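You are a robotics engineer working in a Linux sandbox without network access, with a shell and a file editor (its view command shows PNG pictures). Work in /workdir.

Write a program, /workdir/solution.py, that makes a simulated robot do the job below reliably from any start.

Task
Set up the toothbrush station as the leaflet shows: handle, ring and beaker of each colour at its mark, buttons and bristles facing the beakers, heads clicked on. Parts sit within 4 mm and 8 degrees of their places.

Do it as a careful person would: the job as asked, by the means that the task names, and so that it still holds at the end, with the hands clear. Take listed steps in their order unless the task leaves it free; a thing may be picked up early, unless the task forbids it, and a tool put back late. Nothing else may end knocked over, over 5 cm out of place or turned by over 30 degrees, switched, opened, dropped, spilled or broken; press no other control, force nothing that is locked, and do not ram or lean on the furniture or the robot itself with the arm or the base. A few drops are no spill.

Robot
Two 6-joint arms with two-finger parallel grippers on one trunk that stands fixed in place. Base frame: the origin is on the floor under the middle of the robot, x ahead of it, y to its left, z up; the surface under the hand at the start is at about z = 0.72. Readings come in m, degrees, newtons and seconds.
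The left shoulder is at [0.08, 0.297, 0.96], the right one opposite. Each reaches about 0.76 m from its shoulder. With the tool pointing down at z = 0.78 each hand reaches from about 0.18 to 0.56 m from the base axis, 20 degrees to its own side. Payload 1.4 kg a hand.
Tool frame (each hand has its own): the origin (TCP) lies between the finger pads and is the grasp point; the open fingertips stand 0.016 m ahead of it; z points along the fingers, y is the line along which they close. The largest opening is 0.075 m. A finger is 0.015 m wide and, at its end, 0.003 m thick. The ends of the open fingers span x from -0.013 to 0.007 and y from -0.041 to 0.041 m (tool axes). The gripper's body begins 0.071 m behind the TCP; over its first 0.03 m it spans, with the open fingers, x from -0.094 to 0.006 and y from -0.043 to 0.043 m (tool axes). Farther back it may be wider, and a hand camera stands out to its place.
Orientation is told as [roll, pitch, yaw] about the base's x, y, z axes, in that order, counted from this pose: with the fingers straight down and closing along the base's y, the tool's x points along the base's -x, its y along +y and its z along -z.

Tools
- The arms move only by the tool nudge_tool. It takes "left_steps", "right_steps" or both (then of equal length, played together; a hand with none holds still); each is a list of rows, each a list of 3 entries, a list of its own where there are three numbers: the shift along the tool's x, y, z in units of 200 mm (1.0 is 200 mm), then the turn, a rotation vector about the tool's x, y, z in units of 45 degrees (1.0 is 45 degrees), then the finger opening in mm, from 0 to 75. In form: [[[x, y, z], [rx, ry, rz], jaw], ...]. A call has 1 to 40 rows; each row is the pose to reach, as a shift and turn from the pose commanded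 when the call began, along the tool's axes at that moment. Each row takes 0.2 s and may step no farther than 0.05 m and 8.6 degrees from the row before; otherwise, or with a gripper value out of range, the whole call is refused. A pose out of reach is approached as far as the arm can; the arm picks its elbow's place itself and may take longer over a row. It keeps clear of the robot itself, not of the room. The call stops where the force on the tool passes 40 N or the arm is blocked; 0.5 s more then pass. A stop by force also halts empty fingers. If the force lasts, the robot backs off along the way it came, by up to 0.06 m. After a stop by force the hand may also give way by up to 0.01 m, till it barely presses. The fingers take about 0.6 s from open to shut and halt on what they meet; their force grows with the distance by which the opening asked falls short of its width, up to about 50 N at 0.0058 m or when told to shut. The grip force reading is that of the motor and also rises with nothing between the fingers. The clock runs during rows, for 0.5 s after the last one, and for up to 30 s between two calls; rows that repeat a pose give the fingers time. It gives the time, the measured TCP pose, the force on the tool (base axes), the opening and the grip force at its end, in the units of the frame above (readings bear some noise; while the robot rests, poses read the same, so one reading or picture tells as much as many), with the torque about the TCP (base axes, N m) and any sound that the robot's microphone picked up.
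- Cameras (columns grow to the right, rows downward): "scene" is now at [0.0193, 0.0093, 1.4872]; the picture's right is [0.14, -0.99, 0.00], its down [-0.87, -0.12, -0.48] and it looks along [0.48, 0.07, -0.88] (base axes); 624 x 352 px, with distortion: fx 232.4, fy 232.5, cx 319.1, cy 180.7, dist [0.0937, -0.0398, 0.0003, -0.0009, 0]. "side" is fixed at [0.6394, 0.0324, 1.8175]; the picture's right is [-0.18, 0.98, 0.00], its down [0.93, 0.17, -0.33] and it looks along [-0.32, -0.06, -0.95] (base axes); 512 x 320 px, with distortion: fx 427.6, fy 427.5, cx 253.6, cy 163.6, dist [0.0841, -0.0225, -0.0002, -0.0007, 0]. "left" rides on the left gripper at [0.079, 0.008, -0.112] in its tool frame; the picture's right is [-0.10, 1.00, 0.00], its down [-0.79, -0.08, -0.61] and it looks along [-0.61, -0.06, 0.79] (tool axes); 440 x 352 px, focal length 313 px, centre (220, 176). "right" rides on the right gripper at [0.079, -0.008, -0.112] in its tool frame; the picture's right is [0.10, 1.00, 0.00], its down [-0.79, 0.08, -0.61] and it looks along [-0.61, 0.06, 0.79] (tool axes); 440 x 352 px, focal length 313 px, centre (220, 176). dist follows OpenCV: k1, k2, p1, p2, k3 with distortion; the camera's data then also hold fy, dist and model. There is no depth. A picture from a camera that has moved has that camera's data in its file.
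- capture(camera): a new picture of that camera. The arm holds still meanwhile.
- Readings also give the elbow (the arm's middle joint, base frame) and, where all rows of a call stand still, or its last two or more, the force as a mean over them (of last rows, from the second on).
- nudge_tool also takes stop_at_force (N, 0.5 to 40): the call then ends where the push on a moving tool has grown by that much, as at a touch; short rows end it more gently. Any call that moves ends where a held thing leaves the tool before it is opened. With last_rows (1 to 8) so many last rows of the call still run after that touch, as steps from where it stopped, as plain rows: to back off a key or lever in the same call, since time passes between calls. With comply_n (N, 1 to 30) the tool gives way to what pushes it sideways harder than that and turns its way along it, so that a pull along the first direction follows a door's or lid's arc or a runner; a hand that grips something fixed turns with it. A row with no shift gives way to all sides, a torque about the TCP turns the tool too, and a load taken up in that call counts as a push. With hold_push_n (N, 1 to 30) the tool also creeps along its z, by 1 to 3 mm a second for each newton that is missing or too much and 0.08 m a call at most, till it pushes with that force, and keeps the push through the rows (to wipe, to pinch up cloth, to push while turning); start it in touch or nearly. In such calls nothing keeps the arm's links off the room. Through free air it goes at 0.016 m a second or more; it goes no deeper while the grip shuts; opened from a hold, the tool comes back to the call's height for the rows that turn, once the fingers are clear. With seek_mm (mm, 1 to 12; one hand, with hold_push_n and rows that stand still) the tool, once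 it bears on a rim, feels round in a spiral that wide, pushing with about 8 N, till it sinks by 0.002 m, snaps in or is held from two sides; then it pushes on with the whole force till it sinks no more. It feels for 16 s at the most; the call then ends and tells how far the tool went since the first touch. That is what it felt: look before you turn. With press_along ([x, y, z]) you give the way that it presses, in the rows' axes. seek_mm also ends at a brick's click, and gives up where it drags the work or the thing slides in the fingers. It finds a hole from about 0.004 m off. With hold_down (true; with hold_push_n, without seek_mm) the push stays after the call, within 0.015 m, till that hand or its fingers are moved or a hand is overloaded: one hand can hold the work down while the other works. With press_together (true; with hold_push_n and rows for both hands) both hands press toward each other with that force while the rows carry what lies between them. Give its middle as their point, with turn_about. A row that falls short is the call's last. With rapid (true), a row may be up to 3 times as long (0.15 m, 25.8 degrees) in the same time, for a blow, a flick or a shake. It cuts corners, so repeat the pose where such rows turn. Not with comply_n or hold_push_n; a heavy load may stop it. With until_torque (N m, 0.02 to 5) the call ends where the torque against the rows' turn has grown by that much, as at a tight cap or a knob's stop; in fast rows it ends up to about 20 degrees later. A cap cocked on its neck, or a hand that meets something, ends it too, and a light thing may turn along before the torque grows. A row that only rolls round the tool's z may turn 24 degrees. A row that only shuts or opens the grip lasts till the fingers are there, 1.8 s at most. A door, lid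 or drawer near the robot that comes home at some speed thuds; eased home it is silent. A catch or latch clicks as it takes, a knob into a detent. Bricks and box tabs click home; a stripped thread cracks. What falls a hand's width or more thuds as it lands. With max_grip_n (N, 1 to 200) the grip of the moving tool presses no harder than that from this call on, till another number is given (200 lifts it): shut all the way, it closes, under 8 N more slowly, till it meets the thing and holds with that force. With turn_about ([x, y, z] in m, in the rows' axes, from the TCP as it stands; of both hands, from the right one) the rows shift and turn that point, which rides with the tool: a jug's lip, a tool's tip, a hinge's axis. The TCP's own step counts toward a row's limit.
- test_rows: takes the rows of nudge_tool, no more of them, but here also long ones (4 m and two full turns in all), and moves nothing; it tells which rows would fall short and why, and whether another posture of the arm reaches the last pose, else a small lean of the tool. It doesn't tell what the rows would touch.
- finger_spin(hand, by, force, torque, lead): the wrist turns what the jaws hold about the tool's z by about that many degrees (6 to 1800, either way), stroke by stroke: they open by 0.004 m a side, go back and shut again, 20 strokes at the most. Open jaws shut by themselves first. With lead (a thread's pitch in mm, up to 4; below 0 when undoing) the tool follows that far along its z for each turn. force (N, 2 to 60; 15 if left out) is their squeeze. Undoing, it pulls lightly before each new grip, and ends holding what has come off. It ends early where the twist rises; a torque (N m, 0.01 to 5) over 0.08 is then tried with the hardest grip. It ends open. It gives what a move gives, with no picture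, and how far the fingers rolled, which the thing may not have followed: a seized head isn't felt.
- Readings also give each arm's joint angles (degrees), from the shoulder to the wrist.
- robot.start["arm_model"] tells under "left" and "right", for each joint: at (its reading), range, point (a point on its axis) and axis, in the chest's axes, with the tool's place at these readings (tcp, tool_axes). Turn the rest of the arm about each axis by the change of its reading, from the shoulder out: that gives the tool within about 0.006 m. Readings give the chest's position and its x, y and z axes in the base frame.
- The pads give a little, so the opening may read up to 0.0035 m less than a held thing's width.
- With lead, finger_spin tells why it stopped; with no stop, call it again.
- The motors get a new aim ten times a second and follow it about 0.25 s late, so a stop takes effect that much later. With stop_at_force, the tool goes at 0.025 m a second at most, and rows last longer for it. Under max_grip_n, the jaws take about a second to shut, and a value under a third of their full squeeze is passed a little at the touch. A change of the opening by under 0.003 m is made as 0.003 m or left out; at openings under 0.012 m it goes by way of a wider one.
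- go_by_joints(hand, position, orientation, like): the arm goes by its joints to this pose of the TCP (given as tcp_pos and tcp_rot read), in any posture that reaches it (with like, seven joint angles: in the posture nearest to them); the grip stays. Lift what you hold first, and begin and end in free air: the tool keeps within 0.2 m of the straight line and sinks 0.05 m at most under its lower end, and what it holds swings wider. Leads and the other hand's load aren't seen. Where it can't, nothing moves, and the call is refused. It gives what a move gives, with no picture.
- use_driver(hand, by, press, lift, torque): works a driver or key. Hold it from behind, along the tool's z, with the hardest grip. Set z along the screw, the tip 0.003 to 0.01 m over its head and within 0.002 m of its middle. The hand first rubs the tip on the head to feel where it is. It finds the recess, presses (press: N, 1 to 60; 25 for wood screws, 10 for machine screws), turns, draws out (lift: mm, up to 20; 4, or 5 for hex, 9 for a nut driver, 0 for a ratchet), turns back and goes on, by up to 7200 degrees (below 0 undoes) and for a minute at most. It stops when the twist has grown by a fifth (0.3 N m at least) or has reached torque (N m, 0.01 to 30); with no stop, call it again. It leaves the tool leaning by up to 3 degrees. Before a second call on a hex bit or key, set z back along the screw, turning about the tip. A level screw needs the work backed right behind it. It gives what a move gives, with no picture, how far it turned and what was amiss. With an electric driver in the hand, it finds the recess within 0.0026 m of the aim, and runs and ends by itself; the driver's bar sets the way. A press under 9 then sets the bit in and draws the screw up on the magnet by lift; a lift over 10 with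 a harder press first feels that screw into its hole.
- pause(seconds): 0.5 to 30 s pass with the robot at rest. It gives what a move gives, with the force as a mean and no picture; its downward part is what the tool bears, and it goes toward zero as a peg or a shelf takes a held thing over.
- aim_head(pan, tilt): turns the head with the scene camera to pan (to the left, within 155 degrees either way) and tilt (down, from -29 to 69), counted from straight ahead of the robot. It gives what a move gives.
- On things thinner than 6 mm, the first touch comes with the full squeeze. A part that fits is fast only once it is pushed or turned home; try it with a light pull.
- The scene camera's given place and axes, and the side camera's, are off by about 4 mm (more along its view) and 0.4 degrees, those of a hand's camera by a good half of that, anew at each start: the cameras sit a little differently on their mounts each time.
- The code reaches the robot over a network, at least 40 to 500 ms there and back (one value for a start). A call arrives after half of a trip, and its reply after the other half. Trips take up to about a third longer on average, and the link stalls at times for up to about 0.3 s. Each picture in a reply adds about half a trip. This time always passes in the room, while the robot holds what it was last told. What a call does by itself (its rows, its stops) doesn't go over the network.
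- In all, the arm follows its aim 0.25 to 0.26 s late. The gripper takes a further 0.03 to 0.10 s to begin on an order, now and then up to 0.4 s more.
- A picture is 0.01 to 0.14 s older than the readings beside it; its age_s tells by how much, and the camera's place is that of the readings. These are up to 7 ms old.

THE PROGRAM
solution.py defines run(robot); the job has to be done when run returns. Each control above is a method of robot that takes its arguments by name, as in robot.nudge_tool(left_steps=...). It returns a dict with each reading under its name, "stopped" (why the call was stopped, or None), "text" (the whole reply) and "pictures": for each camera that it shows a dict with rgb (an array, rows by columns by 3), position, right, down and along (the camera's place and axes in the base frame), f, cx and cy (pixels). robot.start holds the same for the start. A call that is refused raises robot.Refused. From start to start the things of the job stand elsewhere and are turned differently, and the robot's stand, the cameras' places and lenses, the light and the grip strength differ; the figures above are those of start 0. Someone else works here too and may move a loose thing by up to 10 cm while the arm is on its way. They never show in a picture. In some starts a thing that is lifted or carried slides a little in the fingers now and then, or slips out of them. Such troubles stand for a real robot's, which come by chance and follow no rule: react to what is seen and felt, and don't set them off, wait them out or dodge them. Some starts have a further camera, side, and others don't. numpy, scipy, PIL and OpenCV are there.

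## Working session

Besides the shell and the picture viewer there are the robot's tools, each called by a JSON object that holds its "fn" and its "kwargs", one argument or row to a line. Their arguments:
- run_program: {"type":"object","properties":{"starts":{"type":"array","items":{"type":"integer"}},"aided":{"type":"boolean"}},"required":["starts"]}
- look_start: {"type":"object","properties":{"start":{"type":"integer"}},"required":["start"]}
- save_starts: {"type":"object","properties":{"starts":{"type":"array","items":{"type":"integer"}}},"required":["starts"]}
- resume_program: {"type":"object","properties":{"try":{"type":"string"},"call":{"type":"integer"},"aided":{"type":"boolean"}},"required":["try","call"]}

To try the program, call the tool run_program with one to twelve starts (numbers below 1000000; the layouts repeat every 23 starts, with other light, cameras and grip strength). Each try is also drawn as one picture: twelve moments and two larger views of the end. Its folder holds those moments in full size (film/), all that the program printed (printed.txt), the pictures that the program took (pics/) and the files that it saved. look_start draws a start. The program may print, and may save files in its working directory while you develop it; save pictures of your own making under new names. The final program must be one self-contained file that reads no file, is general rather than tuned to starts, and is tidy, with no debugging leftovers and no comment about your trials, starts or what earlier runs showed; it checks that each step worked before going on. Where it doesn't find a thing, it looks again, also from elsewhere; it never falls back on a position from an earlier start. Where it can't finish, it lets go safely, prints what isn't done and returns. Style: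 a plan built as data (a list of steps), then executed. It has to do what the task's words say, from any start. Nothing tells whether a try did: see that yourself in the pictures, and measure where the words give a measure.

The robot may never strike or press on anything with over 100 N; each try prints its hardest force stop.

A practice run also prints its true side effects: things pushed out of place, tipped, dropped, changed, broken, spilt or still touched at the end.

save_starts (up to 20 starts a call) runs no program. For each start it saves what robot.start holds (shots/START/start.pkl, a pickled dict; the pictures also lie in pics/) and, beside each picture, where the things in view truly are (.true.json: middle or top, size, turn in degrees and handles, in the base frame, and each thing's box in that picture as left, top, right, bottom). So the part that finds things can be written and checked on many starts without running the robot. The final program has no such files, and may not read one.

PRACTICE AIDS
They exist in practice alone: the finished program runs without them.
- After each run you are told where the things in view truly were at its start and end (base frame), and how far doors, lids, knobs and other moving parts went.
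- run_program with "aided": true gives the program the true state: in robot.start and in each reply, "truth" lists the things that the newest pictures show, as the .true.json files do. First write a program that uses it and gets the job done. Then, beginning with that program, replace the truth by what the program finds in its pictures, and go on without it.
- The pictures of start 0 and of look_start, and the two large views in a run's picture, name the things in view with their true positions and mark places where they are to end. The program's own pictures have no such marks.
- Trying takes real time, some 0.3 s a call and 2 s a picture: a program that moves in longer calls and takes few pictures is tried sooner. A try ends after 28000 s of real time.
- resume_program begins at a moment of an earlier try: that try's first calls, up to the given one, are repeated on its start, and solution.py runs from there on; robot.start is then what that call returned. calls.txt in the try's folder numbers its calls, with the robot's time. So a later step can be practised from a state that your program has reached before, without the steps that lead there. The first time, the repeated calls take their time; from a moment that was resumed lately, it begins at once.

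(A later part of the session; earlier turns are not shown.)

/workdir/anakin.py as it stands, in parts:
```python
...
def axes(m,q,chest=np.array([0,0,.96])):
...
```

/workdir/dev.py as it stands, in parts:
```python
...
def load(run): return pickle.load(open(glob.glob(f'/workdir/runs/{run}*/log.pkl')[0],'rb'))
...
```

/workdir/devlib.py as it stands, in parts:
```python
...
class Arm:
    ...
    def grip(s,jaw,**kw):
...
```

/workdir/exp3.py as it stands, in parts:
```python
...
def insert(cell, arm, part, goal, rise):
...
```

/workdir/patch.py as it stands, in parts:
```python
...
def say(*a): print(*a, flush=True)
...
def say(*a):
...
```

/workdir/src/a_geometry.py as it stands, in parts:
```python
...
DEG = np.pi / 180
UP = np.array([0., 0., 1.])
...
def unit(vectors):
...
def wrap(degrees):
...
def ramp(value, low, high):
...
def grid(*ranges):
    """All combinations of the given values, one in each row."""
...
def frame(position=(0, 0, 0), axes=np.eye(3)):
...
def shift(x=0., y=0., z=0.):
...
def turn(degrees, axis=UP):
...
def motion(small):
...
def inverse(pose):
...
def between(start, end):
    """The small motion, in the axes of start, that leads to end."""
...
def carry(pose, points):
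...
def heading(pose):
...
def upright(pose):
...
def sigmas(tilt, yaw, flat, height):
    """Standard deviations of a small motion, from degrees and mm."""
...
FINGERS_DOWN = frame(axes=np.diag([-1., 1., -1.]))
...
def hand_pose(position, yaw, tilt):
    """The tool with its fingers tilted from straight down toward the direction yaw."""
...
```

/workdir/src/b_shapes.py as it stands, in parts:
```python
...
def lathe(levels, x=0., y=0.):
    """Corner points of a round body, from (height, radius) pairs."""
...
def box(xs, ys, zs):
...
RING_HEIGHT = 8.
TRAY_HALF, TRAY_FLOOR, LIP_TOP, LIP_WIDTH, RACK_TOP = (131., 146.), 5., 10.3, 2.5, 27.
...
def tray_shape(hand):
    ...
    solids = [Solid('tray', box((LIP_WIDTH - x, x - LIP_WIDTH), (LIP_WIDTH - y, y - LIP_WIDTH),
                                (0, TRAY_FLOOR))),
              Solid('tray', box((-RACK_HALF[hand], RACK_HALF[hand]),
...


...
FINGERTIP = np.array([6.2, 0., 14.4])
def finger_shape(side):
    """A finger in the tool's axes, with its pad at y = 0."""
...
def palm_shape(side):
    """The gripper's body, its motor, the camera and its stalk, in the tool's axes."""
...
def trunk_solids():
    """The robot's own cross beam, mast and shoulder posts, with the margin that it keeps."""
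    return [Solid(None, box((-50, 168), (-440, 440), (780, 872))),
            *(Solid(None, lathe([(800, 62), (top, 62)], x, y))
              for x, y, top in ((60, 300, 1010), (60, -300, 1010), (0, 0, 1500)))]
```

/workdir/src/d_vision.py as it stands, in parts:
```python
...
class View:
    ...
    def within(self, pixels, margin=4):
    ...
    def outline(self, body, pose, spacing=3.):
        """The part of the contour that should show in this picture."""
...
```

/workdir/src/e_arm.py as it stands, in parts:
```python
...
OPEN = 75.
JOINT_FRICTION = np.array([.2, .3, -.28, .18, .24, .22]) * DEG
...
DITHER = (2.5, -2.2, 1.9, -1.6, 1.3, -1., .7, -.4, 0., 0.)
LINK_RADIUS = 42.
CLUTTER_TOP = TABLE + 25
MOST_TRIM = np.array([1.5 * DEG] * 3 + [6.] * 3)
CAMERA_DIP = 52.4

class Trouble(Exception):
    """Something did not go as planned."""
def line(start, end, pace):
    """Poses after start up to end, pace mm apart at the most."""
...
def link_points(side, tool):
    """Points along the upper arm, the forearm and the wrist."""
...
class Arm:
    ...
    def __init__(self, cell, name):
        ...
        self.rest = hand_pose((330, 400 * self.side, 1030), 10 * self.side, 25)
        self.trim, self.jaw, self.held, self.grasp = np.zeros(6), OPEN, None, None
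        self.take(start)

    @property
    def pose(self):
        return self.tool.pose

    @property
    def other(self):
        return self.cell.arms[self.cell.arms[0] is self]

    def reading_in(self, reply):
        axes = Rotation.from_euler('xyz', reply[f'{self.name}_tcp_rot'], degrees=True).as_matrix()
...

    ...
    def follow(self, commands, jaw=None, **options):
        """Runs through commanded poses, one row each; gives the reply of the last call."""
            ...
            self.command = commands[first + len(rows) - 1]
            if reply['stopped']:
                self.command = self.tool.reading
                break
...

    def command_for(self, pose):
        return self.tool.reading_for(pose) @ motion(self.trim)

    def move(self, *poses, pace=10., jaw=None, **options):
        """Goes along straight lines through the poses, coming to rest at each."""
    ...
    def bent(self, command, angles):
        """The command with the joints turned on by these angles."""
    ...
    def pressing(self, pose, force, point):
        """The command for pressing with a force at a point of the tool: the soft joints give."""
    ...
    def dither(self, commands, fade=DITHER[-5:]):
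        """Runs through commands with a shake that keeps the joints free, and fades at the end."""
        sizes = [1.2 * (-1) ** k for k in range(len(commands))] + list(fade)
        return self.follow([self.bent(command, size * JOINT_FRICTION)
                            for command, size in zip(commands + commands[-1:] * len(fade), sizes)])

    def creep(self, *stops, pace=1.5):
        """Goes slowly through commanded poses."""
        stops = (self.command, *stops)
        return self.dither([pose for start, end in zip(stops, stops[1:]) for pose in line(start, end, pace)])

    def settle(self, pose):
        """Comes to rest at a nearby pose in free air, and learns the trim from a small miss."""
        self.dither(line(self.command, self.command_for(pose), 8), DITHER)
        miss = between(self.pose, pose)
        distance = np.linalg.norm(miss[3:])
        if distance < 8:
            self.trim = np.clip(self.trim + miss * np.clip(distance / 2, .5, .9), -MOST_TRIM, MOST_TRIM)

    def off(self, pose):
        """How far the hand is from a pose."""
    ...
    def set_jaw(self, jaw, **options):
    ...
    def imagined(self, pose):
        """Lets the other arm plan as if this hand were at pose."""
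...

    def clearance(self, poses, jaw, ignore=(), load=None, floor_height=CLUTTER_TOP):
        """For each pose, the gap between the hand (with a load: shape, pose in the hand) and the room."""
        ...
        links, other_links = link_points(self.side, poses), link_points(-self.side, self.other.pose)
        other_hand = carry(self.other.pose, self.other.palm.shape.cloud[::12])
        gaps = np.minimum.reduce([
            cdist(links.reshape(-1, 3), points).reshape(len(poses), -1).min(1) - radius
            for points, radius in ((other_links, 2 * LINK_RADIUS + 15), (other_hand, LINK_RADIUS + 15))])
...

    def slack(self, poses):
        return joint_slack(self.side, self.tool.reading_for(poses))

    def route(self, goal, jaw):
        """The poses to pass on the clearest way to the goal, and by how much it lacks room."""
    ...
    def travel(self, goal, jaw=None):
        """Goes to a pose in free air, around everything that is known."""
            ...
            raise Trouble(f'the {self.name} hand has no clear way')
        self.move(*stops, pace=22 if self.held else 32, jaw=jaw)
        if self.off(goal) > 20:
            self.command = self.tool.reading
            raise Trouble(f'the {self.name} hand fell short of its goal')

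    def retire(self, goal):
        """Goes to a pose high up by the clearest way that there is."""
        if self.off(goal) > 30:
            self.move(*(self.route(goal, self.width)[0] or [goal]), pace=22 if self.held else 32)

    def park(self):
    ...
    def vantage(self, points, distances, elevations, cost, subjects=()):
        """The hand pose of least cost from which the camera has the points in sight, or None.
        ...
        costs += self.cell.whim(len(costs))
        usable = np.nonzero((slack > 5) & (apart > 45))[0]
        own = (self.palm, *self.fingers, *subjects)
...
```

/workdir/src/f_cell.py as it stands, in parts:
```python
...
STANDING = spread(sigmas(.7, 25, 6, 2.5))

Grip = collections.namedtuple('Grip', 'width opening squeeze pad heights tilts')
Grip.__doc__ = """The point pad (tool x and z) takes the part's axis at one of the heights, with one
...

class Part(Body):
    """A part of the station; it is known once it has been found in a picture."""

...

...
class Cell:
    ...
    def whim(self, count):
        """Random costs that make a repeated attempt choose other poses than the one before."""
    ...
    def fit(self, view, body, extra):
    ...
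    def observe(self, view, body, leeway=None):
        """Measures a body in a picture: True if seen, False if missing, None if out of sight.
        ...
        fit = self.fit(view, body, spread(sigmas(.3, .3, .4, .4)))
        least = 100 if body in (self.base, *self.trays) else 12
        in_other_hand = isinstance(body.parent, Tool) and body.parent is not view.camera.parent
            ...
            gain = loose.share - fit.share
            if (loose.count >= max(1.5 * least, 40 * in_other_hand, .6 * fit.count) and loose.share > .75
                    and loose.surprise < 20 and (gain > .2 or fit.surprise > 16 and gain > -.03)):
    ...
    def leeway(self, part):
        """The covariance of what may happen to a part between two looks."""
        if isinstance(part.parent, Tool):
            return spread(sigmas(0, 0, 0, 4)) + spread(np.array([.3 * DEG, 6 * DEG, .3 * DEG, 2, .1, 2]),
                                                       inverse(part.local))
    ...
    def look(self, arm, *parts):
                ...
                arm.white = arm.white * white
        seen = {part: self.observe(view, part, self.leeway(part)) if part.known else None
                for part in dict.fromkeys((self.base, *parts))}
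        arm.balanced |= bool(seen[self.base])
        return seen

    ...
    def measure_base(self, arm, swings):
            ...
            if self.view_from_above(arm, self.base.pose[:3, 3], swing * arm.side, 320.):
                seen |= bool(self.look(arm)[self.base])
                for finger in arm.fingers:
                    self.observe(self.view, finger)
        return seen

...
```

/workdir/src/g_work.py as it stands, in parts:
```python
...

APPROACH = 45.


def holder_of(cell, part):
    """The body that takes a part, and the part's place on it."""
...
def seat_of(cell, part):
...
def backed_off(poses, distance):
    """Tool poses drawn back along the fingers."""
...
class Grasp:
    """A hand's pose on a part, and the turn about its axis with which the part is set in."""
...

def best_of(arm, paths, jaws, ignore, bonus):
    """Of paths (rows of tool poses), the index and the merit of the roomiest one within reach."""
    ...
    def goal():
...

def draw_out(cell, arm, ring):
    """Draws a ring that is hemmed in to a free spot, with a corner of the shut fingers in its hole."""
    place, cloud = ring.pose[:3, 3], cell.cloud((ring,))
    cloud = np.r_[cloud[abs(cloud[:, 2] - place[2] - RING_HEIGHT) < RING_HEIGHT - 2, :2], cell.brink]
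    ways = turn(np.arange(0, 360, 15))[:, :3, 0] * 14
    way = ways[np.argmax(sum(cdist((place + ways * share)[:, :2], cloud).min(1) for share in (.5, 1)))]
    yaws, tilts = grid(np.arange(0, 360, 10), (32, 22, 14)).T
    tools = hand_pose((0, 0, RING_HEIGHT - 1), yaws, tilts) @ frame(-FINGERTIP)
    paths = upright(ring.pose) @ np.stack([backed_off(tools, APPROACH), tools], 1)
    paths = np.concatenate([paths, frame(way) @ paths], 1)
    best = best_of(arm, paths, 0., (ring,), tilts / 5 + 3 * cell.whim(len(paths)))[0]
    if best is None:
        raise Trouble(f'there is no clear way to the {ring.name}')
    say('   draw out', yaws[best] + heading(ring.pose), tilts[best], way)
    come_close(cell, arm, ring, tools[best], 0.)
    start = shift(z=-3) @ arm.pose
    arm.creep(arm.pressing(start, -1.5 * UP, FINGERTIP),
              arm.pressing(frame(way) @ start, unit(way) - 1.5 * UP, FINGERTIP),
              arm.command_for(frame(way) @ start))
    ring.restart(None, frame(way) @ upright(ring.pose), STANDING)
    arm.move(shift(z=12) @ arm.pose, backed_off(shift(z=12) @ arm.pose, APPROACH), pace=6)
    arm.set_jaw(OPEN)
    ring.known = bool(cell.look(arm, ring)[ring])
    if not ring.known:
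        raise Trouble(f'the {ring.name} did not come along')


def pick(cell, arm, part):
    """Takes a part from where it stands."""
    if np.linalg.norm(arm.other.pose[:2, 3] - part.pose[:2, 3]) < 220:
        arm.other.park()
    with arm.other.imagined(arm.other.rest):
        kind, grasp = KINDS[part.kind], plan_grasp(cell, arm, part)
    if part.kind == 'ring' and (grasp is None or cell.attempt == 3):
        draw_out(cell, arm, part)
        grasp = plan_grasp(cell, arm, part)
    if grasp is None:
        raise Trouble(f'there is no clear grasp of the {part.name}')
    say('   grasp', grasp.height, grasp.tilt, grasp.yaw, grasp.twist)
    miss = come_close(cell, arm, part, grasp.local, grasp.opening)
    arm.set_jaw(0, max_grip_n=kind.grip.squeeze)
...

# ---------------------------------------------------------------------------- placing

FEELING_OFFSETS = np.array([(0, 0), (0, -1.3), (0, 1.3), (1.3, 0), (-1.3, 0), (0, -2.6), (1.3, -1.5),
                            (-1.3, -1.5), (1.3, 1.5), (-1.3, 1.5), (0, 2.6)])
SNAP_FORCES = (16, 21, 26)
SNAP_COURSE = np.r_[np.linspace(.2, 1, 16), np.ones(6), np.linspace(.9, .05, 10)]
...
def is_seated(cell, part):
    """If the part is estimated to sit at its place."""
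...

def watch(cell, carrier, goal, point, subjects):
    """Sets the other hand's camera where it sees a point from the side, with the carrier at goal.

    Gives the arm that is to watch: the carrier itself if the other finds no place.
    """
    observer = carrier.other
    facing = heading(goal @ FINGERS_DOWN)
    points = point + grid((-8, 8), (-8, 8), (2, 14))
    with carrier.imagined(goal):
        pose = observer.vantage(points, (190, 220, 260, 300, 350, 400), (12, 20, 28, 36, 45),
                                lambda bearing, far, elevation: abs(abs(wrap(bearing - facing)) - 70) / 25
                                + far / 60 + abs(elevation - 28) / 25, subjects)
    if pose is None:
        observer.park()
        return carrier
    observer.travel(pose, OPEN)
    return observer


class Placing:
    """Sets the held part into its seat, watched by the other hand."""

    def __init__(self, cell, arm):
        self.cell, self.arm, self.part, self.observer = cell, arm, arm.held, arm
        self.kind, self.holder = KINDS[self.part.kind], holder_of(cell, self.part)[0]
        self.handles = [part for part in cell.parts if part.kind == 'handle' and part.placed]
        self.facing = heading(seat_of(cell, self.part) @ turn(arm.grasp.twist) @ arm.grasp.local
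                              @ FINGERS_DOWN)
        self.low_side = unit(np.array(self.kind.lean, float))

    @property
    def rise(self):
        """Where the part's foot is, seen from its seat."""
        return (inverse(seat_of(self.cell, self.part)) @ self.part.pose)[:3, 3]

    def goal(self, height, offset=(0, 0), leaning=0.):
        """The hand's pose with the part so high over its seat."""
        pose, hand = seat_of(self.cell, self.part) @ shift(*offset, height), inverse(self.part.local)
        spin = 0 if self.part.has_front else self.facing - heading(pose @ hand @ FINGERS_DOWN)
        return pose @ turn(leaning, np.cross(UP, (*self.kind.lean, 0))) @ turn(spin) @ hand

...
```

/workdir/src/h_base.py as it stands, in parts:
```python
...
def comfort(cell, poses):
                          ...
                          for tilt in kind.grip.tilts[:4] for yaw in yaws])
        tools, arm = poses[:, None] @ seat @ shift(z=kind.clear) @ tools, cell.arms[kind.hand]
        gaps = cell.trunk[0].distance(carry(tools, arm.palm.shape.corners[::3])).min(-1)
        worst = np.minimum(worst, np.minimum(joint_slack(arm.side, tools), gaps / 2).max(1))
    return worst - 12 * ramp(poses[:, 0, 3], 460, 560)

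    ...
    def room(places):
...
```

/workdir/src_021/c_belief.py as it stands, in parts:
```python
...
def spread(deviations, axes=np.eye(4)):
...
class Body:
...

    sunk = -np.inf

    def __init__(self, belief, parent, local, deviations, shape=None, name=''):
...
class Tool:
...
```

```bash
cd /workdir && cp -r src src_023 && cat t32.py; python3 t32.py 2>&1 | cut -c1-200 | head -14; sed -n 1,40p dev.py
```

```text
from dev import *
rows=pickle.load(open('short.pkl','rb'))
def rd(r,s): return frame(np.array(r[s+'_tcp_pos'])*1e3,Rotation.from_euler('xyz',r[s+'_tcp_rot'],degrees=True).as_matrix())@FINGERS_DOWN
def pieces(r,s):
    side=1 if s=='left' else -1; T=rd(r,s); w=r[s+'_width']*1e3; out={}
    for n,so in zip(('body','motor','cam','stalk'),palm_shape(side).solids): out[n]=carry(T,Shape([so],2.).cloud)
    for sg in(1,-1): out['f%d'%sg]=carry(T@shift(0,sg*w/2),finger_shape(sg).cloud)
    P=link_points(side,T); out['upper']=P[:7]; out['fore']=P[7:14]; out['wrist']=P[14:]
    return out
seen=set()
for run,n,side,why,l,r in rows:
    key=(run,side,why[0],tuple(np.round(np.array(r[side+'_tcp_pos'])*50)))
    if key in seen: continue
    seen.add(key)
    if 'other' in why[0]:
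        A,B=pieces(r,side),pieces(r,'left' if side=='right' else 'right')
        d=sorted((cdist(a,b).min(),x,y) for x,a in A.items() for y,b in B.items()); print(run[9:],n,'other',[(round(v),x,y) for v,x,y in d[:5]])
    elif 'body' in why[0]:
        A=pieces(r,side); d=sorted((so.distance(a).min(),x,i) for x,a in A.items() for i,so in enumerate(trunk_solids())); print(run[9:],n,'body',[(round(v),x,y) for v,x,y in d[:4] if x!='upper'], 'cam',A['cam'].min(0))
7 265 body [(13, 'cam', 1), (36, 'stalk', 1), (41, 'f-1', 0)] cam [  71.47  259.6  1023.48]
24 161 body [(21, 'cam', 1), (41, 'f-1', 0), (42, 'stalk', 1)] cam [  66.63  316.51 1031.05]
24 303 body [(24, 'cam', 1), (45, 'body', 1), (46, 'stalk', 1)] cam [  59.87  277.26 1034.  ]
24 325 body [(23, 'cam', 1), (38, 'body', 1), (40, 'f1', 1)] cam [  50.61  268.7  1032.85]
24 327 body [(29, 'cam', 1), (34, 'body', 1), (34, 'f1', 1)] cam [  46.96  272.   1038.74]
24 475 other [(48, 'body', 'f1'), (59, 'motor', 'body'), (59, 'body', 'body'), (64, 'body', 'f-1'), (66, 'f-1', 'f1')]
24 550 body [(-13, 'cam', 0), (6, 'stalk', 0), (60, 'body', 0)] cam [136.82  98.93 857.17]
24 557 body [(-13, 'cam', 0), (5, 'stalk', 0), (64, 'body', 0)] cam [141.09  47.88 855.05]
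24 583 body [(-14, 'cam', 0), (5, 'stalk', 0), (63, 'body', 0)] cam [138.48  17.91 855.72]
24 615 body [(-12, 'cam', 0), (-5, 'stalk', 0), (62, 'motor', 0)] cam [ 155.79 -102.44  830.25]
24 627 body [(-11, 'cam', 0), (-4, 'stalk', 0), (63, 'motor', 0)] cam [ 156.61 -100.92  831.39]
24 647 body [(-14, 'cam', 0), (4, 'stalk', 0), (65, 'motor', 0)] cam [ 139.57 -138.89  854.69]
25 462 other [(44, 'body', 'f1'), (60, 'f-1', 'f1'), (61, 'motor', 'body'), (64, 'body', 'body'), (65, 'body', 'f-1')]
25 500 other [(64, 'body', 'f1'), (71, 'body', 'body'), (75, 'motor', 'body'), (78, 'motor', 'f1'), (86, 'f-1', 'f1')]
import pickle,glob,sys,json,time,copy
exec(''.join(open(f).read() for f in sorted(glob.glob('/workdir/src/[a-z]_*.py'))))
from view import grid as tiles
from scipy.spatial import cKDTree
np.set_printoptions(precision=2,suppress=True,linewidth=190)
class Loose:
    sunk=-np.inf
    def __init__(s,pose,shape=None,name='',parent=None): s.pose,s.shape,s.name,s.parent=pose,shape,name,parent
_sh={}
def shape_for(name,kind,colour,side):
    k=(name,tuple(side))
    if k not in _sh:
        _sh[k]={'base':base_shape,'handle':lambda:handle_shape(colour),'ring':lambda:ring_shape(colour),'beaker':lambda:beaker_shape(colour),'dispenser':lambda:dispenser_shape(colour),'timer':lambda:timer_shape(0),'head':lambda:head_shape(0),
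          'tray':lambda:tray_shape(int(colour=='right')),'finger':lambda:finger_shape(side[0]),'palm':lambda:palm_shape(side[0])}[kind or name]()
    return _sh[k]
def load(run): return pickle.load(open(glob.glob(f'/workdir/runs/{run}*/log.pkl')[0],'rb'))
def restore(s):
    cam=Loose(s['cam'].copy(),parent='tool'); B=[]
    for n,p,k,c,side,own in s['bodies']:
        if n in('finger','palm') and own: b=Fixture(None,None,p.copy(),shape_for(n,k,c,side),n); b.parent=Loose(np.eye(4)); cam.parent=cam.parent if cam.parent!='tool' else b.parent; b.parent=cam.parent
        else: b=Loose(p.copy(),shape_for(n,k,c,side),n)
        b.kind,b.colour=k,c; B.append(b)
    v=View(s['pic'],cam,s['white'][0] if s['white'] else WHITE,B); v.flip=bool(s['white']); return v
def overlay(view,bodies=None,s=2,box=None,label='',wire=False):
    im=cv2.resize(np.uint8(np.clip(view.rgb*215,0,255))[...,::-1],None,fx=s,fy=s,interpolation=cv2.INTER_CUBIC)
    for b in view.bodies if bodies is None else bodies:
        if all(x.colour is None for x in b.shape.solids):
            if wire:
                for x in b.shape.solids:
                    if (carry(inverse(view.camera.pose)@b.pose,x.points)[:,2]>15).all(): cv2.polylines(im,[cv2.convexHull(np.int32((view.project(b.pose,x.points)+.5)*s))],True,(255,255,0),1)
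            continue
        P,N,S,px,o=view.outline(b,b.pose)
        if not len(P): continue
        e,sure,_=view.find_edges(S,px,o,2.5)
        for p,q,w in zip(px,e,sure):
            c=np.int32((p+.5)*s); im[c[1]-(s>2):c[1]+1+(s>1),c[0]-(s>2):c[0]+1+(s>1)]=(0,0,255) if w<.3 or np.linalg.norm(p-q)>1 else (0,255,0)
    if box is not None: im=im[max(0,box[1])*s:box[3]*s,max(0,box[0])*s:box[2]*s]
    if view.flip: im=im[::-1,::-1]
    im=np.ascontiguousarray(im); cv2.putText(im,label,(3,14),0,.5,(0,255,255),1); return im
def around(view,b,w=50,h=None):
```

```bash
cd /workdir && python3 - <<'EOF'
import re
def sub(path, old, new):
    s=open(path).read(); assert s.count(old)==1,(path,s.count(old),old[:60]); open(path,'w').write(s.replace(old,new))
B='src/b_shapes.py'
sub(B,"""                                (0, TRAY_FLOOR))),""","""                                (0, 1))),""")
sub(B,"""box((-50, 168), (-440, 440), (780, 872))""","""box((-50, 160), (-440, 440), (780, 864))""")
sub(B,"""lathe([(800, 62), (top, 62)], x, y))
              for x, y, top in ((60, 300, 1010), (60, -300, 1010), (0, 0, 1500)))]""","""lathe([(800, 68), (top, 68)], x, y))
              for x, y, top in ((60, 300, 1045), (60, -300, 1045), (0, 0, 1500)))]""")
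E='src/e_arm.py'
sub(E,"""LINK_RADIUS = 42.
""","""LINK_RADIUS, HAND_GAP = 42., 58.
""")
sub(E,"""    def reading_in(self, reply):""","""    @property
    def lag(self):
        \"\"\"How far the hand trails its command.\"\"\"
        return np.linalg.norm(between(self.tool.reading, self.command)[3:])

    def reading_in(self, reply):""")
sub(E,"""            if reply['stopped']:
                self.command""","""            if reply['stopped'] or 'out of reach' in reply['text'] and self.lag > 4:
                self.command""")
sub(E,"""        return self.follow([self.bent(command, size * JOINT_FRICTION)
                            for command, size in zip(commands + commands[-1:] * len(fade), sizes)])
""","""        shaken = [self.bent(command, size * JOINT_FRICTION)
                  for command, size in zip(commands + commands[-1:] * len(fade), sizes)]
        if 'the other arm' in self.follow(shaken)['text']:
            self.other.park()
            self.follow(line(self.command, shaken[0], 5) + shaken)
""")
sub(E,"""        return self.dither([pose for""","""        self.dither([pose for""")
sub(E,"""        \"\"\"Comes to rest at a nearby pose in free air, and learns the trim from a small miss.\"\"\"
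        self.dither(line(self.command, self.command_for(pose), 8), DITHER)
        miss = between(self.pose, pose)
        distance = np.linalg.norm(miss[3:])
        if distance < 8:
            self.trim = np.clip(self.trim + miss * np.clip(distance / 2, .5, .9), -MOST_TRIM, MOST_TRIM)
""","""        \"\"\"Comes to rest at a nearby pose in free air, and learns the trim from the miss.\"\"\"
        self.dither(line(self.command, self.command_for(pose), 8), DITHER)
        change = between(self.pose, pose) * np.clip(self.off(pose) / 2, .5, .9)
        self.trim = np.clip(self.trim + change, -MOST_TRIM, MOST_TRIM)

    def reach(self, goal, within):
        \"\"\"Settles at the pose that the function goal gives, again if it is missed by more than within.\"\"\"
        for _ in range(3):
            self.settle(goal())
            if self.off(goal()) < within:
                break
""")
old=open(E).read()
a=old.index("    def clearance("); b=old.index("    def slack(")
new='''    def outline(self):
        """Points all over the gripper, in the tool's axes."""
        return np.concatenate([carry(body.local, body.shape.cloud[::10]) for body in (self.palm, *self.fingers)])

    def clearance(self, poses, jaw, ignore=(), load=None, floor_height=CLUTTER_TOP):
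        """For each pose, the gap between the hand (with a load: shape, pose in the hand) and the room."""
        shapes = [(self.palm.shape, np.eye(4))] + [(finger.shape, shift(0, side * jaw / 2))
                                                   for finger, side in zip(self.fingers, (1, -1))]
        shapes += [load] if load else []
        cloud = self.cell.cloud((self.palm, *self.fingers, self.held, *ignore))
        links, other_links = link_points(self.side, poses), link_points(-self.side, self.other.pose)
        hand, other_hand = carry(poses, self.outline()), carry(self.other.pose, self.other.outline())
        gaps = np.minimum.reduce([
            cdist(own.reshape(-1, 3), others).reshape(len(poses), -1).min(1) - margin
            for own, others, margin in ((links, other_links, 2 * LINK_RADIUS + 15), (hand, other_hand, HAND_GAP),
                                        (links, other_hand, LINK_RADIUS + 15), (hand, other_links, LINK_RADIUS + 15))])
        gaps = np.minimum(gaps, 60.)
        readings = self.tool.reading_for(poses)
        for shape, local in shapes:
            corners, as_read = (carry(these @ local, shape.corners) for these in (poses, readings))
            floor = CLUTTER_TOP if shape is self.palm.shape else floor_height
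            gaps = np.minimum.reduce([gaps, corners[..., 2].min(1) - floor,
                                      *(3 * solid.distance(np.concatenate([corners, as_read], 1)).min(1)
                                        for solid in self.cell.trunk)])
            for k, back in enumerate(inverse(poses @ local)):
                points = carry(back, cloud)
                points = points[((points > shape.low - gaps[k]) & (points < shape.high + gaps[k])).all(1)]
                gaps[k] = min(gaps[k], *(solid.distance(points).min(initial=np.inf) for solid in shape.solids))
        return gaps

'''
open(E,'w').write(old[:a]+new+old[b:])
sub(E,"""        self.move(*stops, pace=22 if self.held else 32, jaw=jaw)
        if self.off(goal) > 20:
            self.command = self.tool.reading
            raise Trouble(f'the {self.name} hand fell short of its goal')
""","""        self.hurry(stops, jaw)
        if self.off(goal) > 20:
            self.other.park()
            raise Trouble(f'the {self.name} hand fell short of its goal')

    def hurry(self, stops, jaw=None):
        \"\"\"Passes through poses in free air, where a hand that trails far has lost track of its command.\"\"\"
        self.move(*stops, pace=22 if self.held else 32, jaw=jaw)
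        if self.lag > 9:
            self.command, self.trim = self.tool.reading, np.zeros(6)
""")
sub(E,"""            self.move(*(self.route(goal, self.width)[0] or [goal]), pace=22 if self.held else 32)""","""            self.hurry(self.route(goal, self.width)[0] or [goal])""")
sub(E,"""        other_hand = carry(self.other.pose, self.other.palm.shape.cloud[::12])
        apart = cdist(carry(poses, np.array([[0., 0, -20]]))[:, 0], other_hand).min(1)
""","""        apart = cdist(poses[:, :3, 3], carry(self.other.pose, self.other.outline())).min(1)
""")
sub(E,"(apart > 45))","(apart > HAND_GAP))")
EOF
python3 - <<'EOF'
import sys; sys.path.insert(0,'/workdir')
from dev import *
import glob
print(len(palm_shape(1).cloud),len(finger_shape(1).cloud))
# typical lag after fast moves
out=[]
for f in sorted(glob.glob('/workdir/runs/023*/log.pkl')):
    C=pickle.load(open(f,'rb'))['calls']
    for j in range(len(C)-1):
        r=C[j][3]; c=C[j+1][4]
        if C[j][1]!='nudge_tool' or j==0: continue
        for h,s in enumerate(('left','right')):
            d=np.linalg.norm(np.array(r[s+'_tcp_pos'])-np.array(C[j-1][3][s+'_tcp_pos']))*1e3
            if d>80: out.append(np.linalg.norm(np.array(r[s+'_tcp_pos'])*1e3-c[h][:3,3]))
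print(len(out),np.percentile(out,[50,75,90,95,98,99]))
EOF
```

```text
1076 244
1203 [ 2.32  4.36  7.09  8.24 14.11 18.64]
```

```bash
cd /workdir && cat > ed.py <<'EOF'
def sub(path, old, new):
    s=open(path).read(); assert s.count(old)==1,(path,s.count(old),old[:60]); open(path,'w').write(s.replace(old,new))
def cut(path, a, b, new):
    s=open(path).read(); i=s.index(a); j=s.index(b,i) if b else len(s); open(path,'w').write(s[:i]+new+s[j:])
A,B,C,D,E,F,G,H,I=['/workdir/src/'+n+'.py' for n in 'a_geometry b_shapes c_belief d_vision e_arm f_cell g_work h_base i_plan'.split()]
EOF
python3 - <<'EOF'
from ed import *
sub(E,"MOST_TRIM = np.array([1.5 * DEG] * 3 + [6.] * 3)\n","")
sub(E,"self.trim, self.jaw, self.held, self.grasp = np.zeros(6), OPEN, None, None","self.jaw, self.held, self.grasp = OPEN, None, None")
sub(E,"return self.tool.reading_for(pose) @ motion(self.trim)","return self.tool.reading_for(pose)")
cut(E,"    def settle(","    def reach(",'''    def settle(self, pose):
        """Comes to rest at a nearby pose in free air; later rows make up for what it misses by."""
        self.dither(line(self.command, self.command_for(pose), 8), DITHER)
        trailing = between(self.command, self.tool.reading)
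        self.command = self.command @ motion(trailing * np.clip(self.lag / 2, .5, .9))

''')
cut(E,"        self.hurry(stops, jaw)","    def retire(",'''        self.move(*stops, pace=22 if self.held else 32, jaw=jaw)
        if 7 < self.off(goal) < 30:
            self.settle(goal)
        if self.off(goal) > 20:
            self.command = self.tool.reading
            self.other.park()
            raise Trouble(f'the {self.name} hand fell short of its goal')

''')
sub(E,"            self.hurry(self.route(goal, self.width)[0] or [goal])","            self.move(*(self.route(goal, self.width)[0] or [goal]), pace=22 if self.held else 32)")
sub(E,"body.shape.cloud[::10]","body.shape.cloud[::12]")

# ---- kinds
cut(F,"Grip = collections","class Part(",'''Grip = collections.namedtuple('Grip', 'width opening squeeze pad heights tilts room')
Grip.__doc__ = """The point pad (tool x and z) takes the part's axis at one of the heights, with one
of the tilts. The fingers come opened by opening beyond the part's width, and like that much room."""

Kind = collections.namedtuple('Kind', 'shape hand racked rims lean grip')
Kind.__doc__ = """hand is 0 for the left and 1 for the right, and racked the height up to which a rack
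hides the part. On the way down to its seat it has to pass the rims, tipped by lean (degrees toward
x and y)."""

KINDS = {
    'handle': Kind(handle_shape, 0, 22, (24,), (-4, -4),
                   Grip(23.6, 20, 45, (-4, 4), (72, 78, 66), (34, 40, 46, 52), 6)),
    'ring': Kind(ring_shape, 0, 0, (27, 8.5), (0, 0),
                 Grip(18.2, 12, 25, (3, 14.4), (3,), (20, 28, 36, 12, 44, 4, -6), 3)),
    'head': Kind(head_shape, 0, 0, (18,), (0, 0),
                 Grip(13.4, 20, 45, (-2, 7), (16,), (36, 44, 52, 28, 60), 6)),
    'dispenser': Kind(dispenser_shape, 1, 22, (24,), (0, -5),
                      Grip(21.7, 18, 45, (-3, 7), (97,), (56, 62, 68, 74), 6)),
    'timer': Kind(timer_shape, 1, 14, (24,), (0, -5),
                  Grip(25.3, 18, 30, (-3, 8.5), (72,), (62, 68, 56, 74, 80), 6)),
    'beaker': Kind(beaker_shape, 1, 0, (6,), (0, 0),
                   Grip(52.3, 22, 25, (-5, 2), (58, 50), (40, 48, 32, 56, 24), 6)),
}


''')
sub(F,"""        least = 100 if""","""        least = 100 if""")
sub(F,"max(1.5 * least, 40 * in_other_hand, .6 * fit.count)","max(1.5 * least, 28 * in_other_hand, .6 * fit.count)")
sub(H,"shift(z=kind.clear)","shift(z=kind.rims[0])")

cut(G,"def best_of(","def draw_out(",'''def best_of(arm, paths, jaws, ignore, bonus, room, least=1.):
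    """Of paths (rows of tool poses), the index and the merit of the roomiest one within reach."""
    slack = arm.slack(paths).min(1)
    hope = np.minimum(slack / 2, 12) + bonus
    best = None, -np.inf
    for k in np.argsort(-hope):
        if slack[k] > 3 and hope[k] > best[1]:
            gap = arm.clearance(paths[k], jaws, ignore, floor_height=-np.inf).min()
            merit = hope[k] - 3 * max(0, room - gap) - .5 * max(0, 2.3 * room - gap)
            if gap > least and merit > best[1]:
                best = k, merit
    return best


def plan_grasp(cell, arm, part):
    """The grasp that leaves the most room both where the part stands and at its seat, or None."""
    kind, seat, start = KINDS[part.kind], seat_of(cell, part), upright(part.pose)
    holder, width = holder_of(cell, part)[0], kind.grip.width
    yaws = {'handle': np.array([90.]), 'head': np.arange(50., 131, 10)}.get(
        part.kind, np.arange(0., 360, 10) - heading(start))
    groups = [[k] for k in range(len(yaws))] if part.has_front else [list(range(len(yaws)))]
    ignore = (part, holder, cell.part('ring', part.colour)) if holder is not cell.base else (part,)
    whims, best = 3 * cell.whim(len(yaws)), (None, -np.inf)
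    for rank, (height, tilt) in enumerate(itertools.product(kind.grip.heights, kind.grip.tilts)):
        if 12 - rank * .7 < best[1]:
            break
        grasps = [Grasp(part, height, tilt, yaw) for yaw in yaws]
        tools, opening = np.array([grasp.local for grasp in grasps]), grasps[0].opening
        taking = start @ np.stack([backed_off(tools, APPROACH), backed_off(tools, 8), tools, tools, tools,
                                   shift(z=30) @ tools], 1)
        jaws = np.array([opening, opening, opening, (opening + width) / 2, width, width])
        setting = seat @ np.stack([tools, backed_off(tools, 25), backed_off(tools, APPROACH),
                                   shift(z=kind.rims[0] + 8) @ tools], 1)
        in_hand = carry(inverse(tools[0]), part.shape.cloud)
        if min(solid.distance(in_hand).min() for solid in arm.palm.shape.solids) < 4:
            continue
        for group in groups:
            take, first = best_of(arm, taking[group], jaws, (part,), whims[group], kind.grip.room)
            put, second = best_of(arm, setting[group], width + LETTING_GO, ignore,
                                  -abs(wrap(yaws[group] - 90)) / 40, 6, -1.5)
            if take is not None and put is not None and min(first, second) - rank * .7 > best[1]:
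                grasp = grasps[group[take]]
                grasp.twist = yaws[group[put]] - grasp.yaw
                best = grasp, min(first, second) - rank * .7
    return best[0]


def pose_on(part, local):
    """A function that gives a hand's pose on a standing part, as the part's estimate improves."""
    facing = heading(part.pose)

    def goal():
        pose = upright(part.pose) if part.kind == 'ring' else part.pose
        return (pose if part.has_front else pose @ turn(facing - heading(pose))) @ local
    return goal


def come_near(cell, arm, part, goal, jaw):
    """Brings the hand in front of its goal on a part, and makes sure that the part is there."""
    place, tray = part.pose[:3, 3], cell.trays[:part.kind in ('ring', 'head')]
    arm.travel(backed_off(goal(), APPROACH), jaw)
    if not cell.look(arm, *tray, part)[part] or np.linalg.norm(part.pose[:3, 3] - place) > 12:
        part.known = False
        raise Trouble(f'the {part.name} is no longer where it was')


def feel_height(arm, part, start, level):
    """Lowers the fingertips onto a surface at level over the part's foot, which tells its height."""
    def tips():
        corners = np.concatenate([carry(finger.pose, finger.shape.corners) for finger in arm.fingers])
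        return corners[:, 2].min() - part.pose[2, 3] - level + TOUCH_GIVE

    arm.settle(start)
    above = arm.pose
    for depth in tips() + np.array([4., 9.]):
        arm.creep(arm.command_for(shift(z=-depth) @ above))
        say('   felt', round(tips(), 1), 'lag', round(arm.pose[2, 3] - above[2, 3] + depth, 1))
        if arm.pose[2, 3] > above[2, 3] - depth + 2.5:
            part.assume(arm.tool, shift(z=tips()) @ part.pose, sigmas(np.inf, np.inf, np.inf, .5))
            break
    arm.creep(arm.command_for(above), pace=3)


def come_close(cell, arm, part, goal, jaw):
    """Brings the hand from near its goal onto it. Small parts are hard to range, and so are felt."""
    if part.kind == 'ring':
        arm.move(shift(z=20) @ goal(), pace=8, jaw=RING_FEELING_JAW)
        feel_height(arm, part, shift(z=13) @ goal(), RING_HEIGHT)
        arm.set_jaw(max(jaw, 30))
        cell.look(arm, part)
        arm.set_jaw(jaw)
    else:
        arm.settle(backed_off(goal(), 22))
    if part.kind == 'head':
        feel_height(arm, part, shift(z=2) @ goal(), 0)
    with arm.other.imagined(arm.other.rest):
        if arm.clearance(goal()[None], jaw, (part,), floor_height=-np.inf)[0] < -.5:
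            arm.move(backed_off(arm.pose, APPROACH), pace=8)
            raise Trouble(f'there is too little room at the {part.name}')
    if part.kind == 'ring':
        arm.reach(lambda: shift(z=10) @ goal(), .8)
        arm.creep(arm.command_for(goal()), pace=2.5)
    else:
        arm.settle(goal())
        cell.look(arm, part)
        if arm.off(goal()) > 1.2:
            arm.reach(goal, 1.2)


''')
sub(G,"APPROACH = 45.\n","APPROACH, LETTING_GO, RING_FEELING_JAW = 45., 4.5, 13.\nTOUCH_GIVE = .5\n")
cut(G,"def draw_out(","# ---------------------------------------------------------------------------- placing",'''def draw_out(cell, arm, ring):
    """Draws a ring that is hemmed in to a free spot, with a corner of the shut fingers in its hole."""
    place, cloud = ring.pose[:3, 3], cell.cloud((ring,))
    cloud = np.r_[cloud[abs(cloud[:, 2] - place[2] - RING_HEIGHT) < RING_HEIGHT - 2, :2], cell.brink]
    ways = turn(np.arange(0, 360, 15))[:, :3, 0] * 14
    way = ways[np.argmax(sum(cdist((place + ways * share)[:, :2], cloud).min(1) for share in (.5, 1)))]
    yaws, tilts = grid(np.arange(0, 360, 10), (32, 22, 14)).T
    tools = hand_pose((0, 0, RING_HEIGHT - 3), yaws, tilts) @ frame(-FINGERTIP)
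    paths = upright(ring.pose) @ np.stack([backed_off(tools, APPROACH), shift(z=2) @ tools], 1)
    paths = np.concatenate([paths, frame(way) @ paths], 1)
    best = best_of(arm, paths, 0., (ring,), tilts / 5 + 3 * cell.whim(len(paths)), 3)[0]
    if best is None:
        raise Trouble(f'there is no clear way to the {ring.name}')
    say('   draw out', yaws[best] + heading(ring.pose), tilts[best], way)
    goal = pose_on(ring, shift(z=2) @ tools[best])
    come_near(cell, arm, ring, goal, 30.)
    come_close(cell, arm, ring, goal, 0.)
    start = shift(z=-3) @ arm.pose
    arm.creep(arm.pressing(start, -1.5 * UP, FINGERTIP),
              arm.pressing(frame(way) @ start, unit(way) - 1.5 * UP, FINGERTIP),
              arm.command_for(frame(way) @ start))
    ring.restart(None, frame(way) @ upright(ring.pose), STANDING)
    arm.move(shift(z=12) @ arm.pose, backed_off(shift(z=12) @ arm.pose, APPROACH), pace=6)
    arm.set_jaw(OPEN)
    ring.known = bool(cell.look(arm, ring)[ring])
    if not ring.known:
        raise Trouble(f'the {ring.name} did not come along')


def take_hold(cell, arm, part, grasp):
    """Shuts the fingers on a part."""
    goal = pose_on(part, grasp.local)
    come_near(cell, arm, part, goal, grasp.opening)
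    come_close(cell, arm, part, goal, grasp.opening)
    miss = between(goal(), arm.pose)
    if np.linalg.norm(miss[3:]) < 3:
        arm.set_jaw(0, max_grip_n=KINDS[part.kind].grip.squeeze)
    say('   miss', miss[3:], 'width', round(arm.width, 1), grasp.width)
    if abs(arm.width - grasp.width) > 4:
        arm.set_jaw(grasp.opening)
        arm.move(backed_off(arm.pose, APPROACH))
        part.known = False
        raise Trouble(f'the fingers missed the {part.name}')
    in_hand = inverse(grasp.local @ motion(miss * [0, 1, 0, 1, 0, 1]))
    sight = np.r_[0, 0, 0, unit(carry(inverse(in_hand), arm.mount[None, :3, 3])[0])]
    part.restart(arm.tool, in_hand, spread(np.array([.5 * DEG, 1.5 * DEG, .5 * DEG, .8, .2, .8]), inverse(in_hand))
                 + spread(sigmas(0, 1.5, 0, 0)) + 1.5 * np.outer(sight, sight))
    arm.held, arm.grasp, grasp.origin, part.placed = part, grasp, arm.pose, False


def pick(cell, arm, part):
    """Takes a part from where it stands."""
    if np.linalg.norm(arm.other.pose[:2, 3] - part.pose[:2, 3]) < 260:
        arm.other.park()
    with arm.other.imagined(arm.other.rest):
        kind, grasp = KINDS[part.kind], plan_grasp(cell, arm, part)
    if part.kind == 'ring' and (grasp is None or cell.attempt == 3):
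        arm.other.park()
        draw_out(cell, arm, part)
        grasp = plan_grasp(cell, arm, part)
    if grasp is None:
        raise Trouble(f'there is no clear grasp of the {part.name}')
    say('   grasp', grasp.height, grasp.tilt, grasp.yaw, grasp.twist)
    take_hold(cell, arm, part, grasp)
    arm.move(shift(z=36 if kind.racked else 30) @ arm.pose, pace=6)
    say('   lifted lag', round(arm.lag, 1))
    cell.look(arm, part)


''')
cut(G,"FEELING_OFFSETS =","SNAP_FORCES",'''LATTICE = np.array([(1.3 * (i + j % 2 / 2), 1.15 * j) for i in range(-3, 4) for j in range(-4, 5)])
FEELING_OFFSETS = LATTICE[np.argsort(np.linalg.norm((LATTICE - [.01, .1]) / [1, 1.5], axis=1))][:21]
''')
cut(G,"def watch(",None,'''def watch(cell, carrier, goal, point, subjects):
    """Sets the other hand's camera where it sees a point from the side, with the carrier at goal.

    Gives the arm that is to watch: the carrier itself if the other finds no place.
    """
    observer = carrier.other
    facing = heading(goal @ FINGERS_DOWN)
    points = point + grid((-8, 8), (-8, 8), (2, 14))
    with carrier.imagined(goal):
        pose = observer.vantage(points, (190, 220, 250, 280, 310, 350, 400), (12, 20, 28, 36, 45),
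                                lambda bearing, far, elevation: abs(abs(wrap(bearing - facing)) - 70) / 25
                                + far / 60 + abs(elevation - 28) / 25, subjects)
    if pose is None:
        observer.park()
        return carrier
    observer.travel(pose, OPEN)
    return observer


class Placing:
    """Sets the held part into its seat, watched by the other hand."""

    def __init__(self, cell, arm):
        self.cell, self.arm, self.part, self.observer = cell, arm, arm.held, arm
        self.kind, self.holder = KINDS[self.part.kind], holder_of(cell, self.part)[0]
        self.handles = [part for part in cell.parts if part.kind == 'handle' and part.placed]
        self.facing = heading(seat_of(cell, self.part) @ turn(arm.grasp.twist) @ arm.grasp.local
                              @ FINGERS_DOWN)
        self.low_side, self.clear = unit(np.array(self.kind.lean, float)), self.kind.rims[0]

    @property
    def rise(self):
        """Where the part's foot is, seen from its seat."""
        return (inverse(seat_of(self.cell, self.part)) @ self.part.pose)[:3, 3]

    def goal(self, height, offset=(0, 0), leaning=0.):
        """The hand's pose with the part so high over its seat."""
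        pose, hand = seat_of(self.cell, self.part) @ shift(*offset, height), inverse(self.part.local)
        spin = 0 if self.part.has_front else self.facing - heading(pose @ hand @ FINGERS_DOWN)
        return pose @ turn(leaning, np.cross(UP, (*self.kind.lean, 0))) @ turn(spin) @ hand

    def command(self, height, offset=(0, 0), leaning=0., down=0., aside=0.):
        """The command for that pose, with the foot pressing down and toward its low side."""
        force = seat_of(self.cell, self.part)[:3, :3] @ np.r_[aside * self.low_side, -down]
        return self.arm.pressing(self.goal(height, offset, leaning), force, self.part.local[:3, 3])

    def look(self, arm):
        """Measures the part and its holder; the carrier's fingers tell where a hidden part is."""
        fingers = self.arm.fingers if arm is not self.arm and self.holder is not self.cell.base else ()
        return self.cell.look(arm, *self.handles, self.holder, *fingers, self.part)

    def standoff(self):
        """A pose from which the carrier sees past the part to its seat."""
        poses = np.array([frame(-back * turn(self.facing)[:3, 0] + up * UP) @ self.goal(self.clear + 8)
                          for back in (50, 35, 20, 0) for up in (6, 25)])
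        gaps = self.arm.clearance(poses, self.arm.width, load=(self.part.shape, self.part.local))
        return poses[np.argmax(np.minimum(np.minimum(gaps, 2 * self.arm.slack(poses)), 10))]

    def approach(self):
        """Brings the part over its seat, and has both cameras measure it there."""
        cell, arm = self.cell, self.arm
        self.observer = watch(cell, arm, self.goal(self.clear / 2),
                              carry(seat_of(cell, self.part), self.clear * UP[None])[0], (self.part, self.holder))
        looks = [self.look(self.observer)]
        station = [looks[0][body] for body in (cell.base, *self.handles)]
        if False in station and not any(station):
            cell.base.known = False
            raise Trouble('the base is no longer where it was')
        arm.travel(self.standoff())
        looks.append(self.look(arm))
        if self.holder is not cell.base:
            looks.append(self.look(self.observer))
        arm.move(self.goal(self.clear + 11), pace=8)
        arm.settle(self.goal(self.clear + 6))
        looks.append(self.look(arm))
        if not any(seen[self.holder] for seen in looks):
            raise Trouble(f'the {self.holder.name} is not to be seen')

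    def peck(self, rim, offset):
        """Tries to pass a rim at an offset, with the lower edge of the foot first if it is tipped."""
        arm, low_side = self.arm, self.low_side
        if low_side.any():
            behind = offset - 2.2 * low_side
            arm.creep(self.command(rim - 1, behind, 1), self.command(rim - 1.5, behind, 1, down=.7),
                      self.command(rim - 2, offset + low_side, 1, down=1, aside=1.8),
                      self.command(rim - 4, offset + low_side, .2, down=1.3, aside=.8), pace=2)
        else:
            arm.creep(self.command(rim - 8, offset))
        say('   peck', offset, '->', self.rise, arm.force)
        return self.rise[2] < rim - 3

    def enter(self, rim, offsets):
        """Feels for the way past a rim. The first touch on the rim tells how high the part truly is."""
        arm, part = self.arm, self.part
        for count, offset in enumerate(offsets):
            above = rim + 3 + 1.5 * self.low_side.any(), offset - 2.2 * self.low_side, 1
            arm.settle(self.goal(*above))
            if count % 7 == 0:
                self.look(self.observer)
            if np.linalg.norm(self.rise[:2] - above[1]) > .5:
                arm.reach(lambda: self.goal(*above), .8)
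            say('   above', self.rise, 'rot', between(seat_of(self.cell, part), part.pose)[:3] / DEG)
            if self.peck(rim, offset):
                return
            if count == 0 and self.holder is not self.cell.base and abs(self.rise[2] - rim) < 4:
                before = self.rise
                part.assume(self.holder, shift(z=rim - .5 - self.rise[2]) @ part.pose,
                            sigmas(np.inf, np.inf, np.inf, .6))
                say('   touch', self.rise - before)
            arm.creep(self.command(rim + 3, offset, 1), pace=3)
        raise Trouble(f'the {part.name} does not go in')

    def lower(self):
        """Lowers the part till it bears on its seat."""
        self.arm.creep(self.command(-2), pace=2)
        for force in (2, 4, 7):
            self.arm.creep(self.command(-1, down=force), pace=4)
            say('   push', force, self.rise, between(seat_of(self.cell, self.part), self.part.pose)[:3] / DEG, self.arm.force)
            if self.rise[2] < 2:
                break
        home = abs(self.rise[2] + 1) < 3.5
        self.arm.creep(self.command(max(self.rise[2], 0) - 1), pace=5)
        if not home:
            raise Trouble(f'the {self.part.name} does not go home')

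    def snap_on(self):
        """Presses a head onto its shaft; tells if it snapped. Once on, it is not pulled back."""
        self.arm.creep(self.command(2))
        say('   down', self.rise, self.arm.force)
        if self.rise[2] < 6.5:
            raise Trouble(f'the {self.part.name} went past the shaft')
        snaps = self.cell.snaps
        for force in SNAP_FORCES:
            self.arm.dither([self.command(0, down=share * force) for share in SNAP_COURSE])
            say('   press', force, self.rise, self.arm.force)
            if self.cell.snaps > snaps:
                return True
        return self.rise[2] < 2

    def release(self):
        """Lets go, and tells if a picture then shows the part out of its place."""
        arm, part = self.arm, self.part
        arm.held, part.placed = None, True
        arm.set_jaw(arm.grasp.width + LETTING_GO + 2.5 * (part.kind != 'timer'))
        part.attach(self.holder)
        part.loosen(spread(sigmas(1, 1, .6, 1.5)))
        arm.move(backed_off(arm.pose, APPROACH), pace=6)
        seen = self.look(self.observer)[part] or self.look(arm)[part]
        say('   left', self.rise, 'rot', between(seat_of(self.cell, part), part.pose)[:3] / DEG)
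        astray = seen and not is_seated(self.cell, part)
        if part.kind == 'handle' and not astray:
            part.assume(self.holder, seat_of(self.cell, part), sigmas(1, 1, .4, .5))
        return astray


def place(cell, arm, part):
    placing = Placing(cell, arm)
    placing.approach()
    try:
        for rim in placing.kind.rims:
            placing.enter(rim, FEELING_OFFSETS[:9] * 2.3 if rim > placing.kind.rims[-1] else FEELING_OFFSETS)
        snapped = placing.snap_on() if part.kind == 'head' else placing.lower()
    except Trouble:
        if arm.held:
            arm.move(placing.goal(placing.clear + 15), pace=4)
        raise
    astray = placing.release()
    if part.kind == 'head' and not snapped:
        print(f'Not done: the {part.name} did not snap on')
    elif astray and placing.holder is cell.base:
        part.attach(None)
        part.placed = False
        raise Trouble(f'the {part.name} does not sit in its place')
''')
sub(F,"""        seen = {part: self.observe(view, part, self.leeway(part)) if part.known else None
                for part in dict.fromkeys((self.base, *parts))}
        arm.balanced |= bool(seen[self.base])
""","""        seen = {part: self.observe(view, part, self.leeway(part)) if part.known else None
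                for part in dict.fromkeys((self.base, *parts))}
        arm.balanced |= bool(seen[self.base])
""")
sub(F,"""        if isinstance(part.parent, Tool):
            return spread""","""        if isinstance(part, Fixture):
            return None
        if isinstance(part.parent, Tool):
            return spread""")
sub(C,"    sunk = -np.inf\n","    known, sunk = True, -np.inf\n")
sub(F,"""                seen |= bool(self.look(arm)[self.base])
                for finger in arm.fingers:
                    self.observe(self.view, finger)
""","""                seen |= bool(self.look(arm, *arm.fingers)[self.base])
""")
sub(H,"    return worst - 12 * ramp(poses[:, 0, 3], 460, 560)","    return worst - 12 * ramp(poses[:, 0, 3], 460, 560) - abs(wrap(heading(poses) + 90)) / 2")
EOF
python3 -c "
from dev import *
print(FEELING_OFFSETS.T)"; for r in 26 35 42 29 45; do grep -h "base" runs/023_start$r/say.txt | grep -v "^ #" | sed 's/  */ /g' | cut -c1-150 | head -9; echo; done
```

```text
[[ 0.    0.65 -0.65  0.65 -0.65  1.3  -1.3   0.    0.    1.3  -1.3   1.3   1.95 -1.3  -1.95  1.95 -1.95  0.65 -0.65  0.65 -0.65]
 [ 0.    1.15  1.15 -1.15 -1.15  0.    0.    2.3  -2.3   2.3   2.3  -2.3   1.15 -2.3   1.15 -1.15 -1.15  3.45  3.45 -3.45 -3.45]]
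== find the base 0 0s
== turn the base to the front 0 58s
 base grip left 44.0 56 56 [460. 50.] -100.0
! set in the yellow beaker the base is not to be seen #909
! set in the yellow beaker the base is no longer where it was #911
! set in the yellow beaker the base is not to be seen #924
! set in the yellow beaker the base is not to be seen #930
! set in the yellow beaker the base is not to be seen #941

== find the base 0 0s
== turn the base to the front 0 62s
 base grip left 24 18 18 [460. 100.] -89.99999999999999
! set in the yellow beaker the base is not to be seen #568

== find the base 0 0s
== turn the base to the front 0 58s
! set in the mint dispenser the base is not to be seen #527
! set in the mint dispenser the base is not to be seen #534
! set in the mint dispenser the base is not to be seen #541
! set in the mint dispenser the base is not to be seen #548
! set in the mint dispenser the base is not to be seen #555
! set in the mint dispenser the base is not to be seen #562
! set in the blue beaker the base is no longer where it was #657

== find the base 0 0s
== turn the base to the front 0 58s
 base grip left 44.0 43 55 [465.3 -51.1] -160.4795387369651
 base grip right 44.0 13 13 [460. -50.] -125.00000000000001

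== find the base 0 0s
== turn the base to the front 0 48s
 base grip right 44.0 40 40 [460. -40.] -125.00000000000004
```

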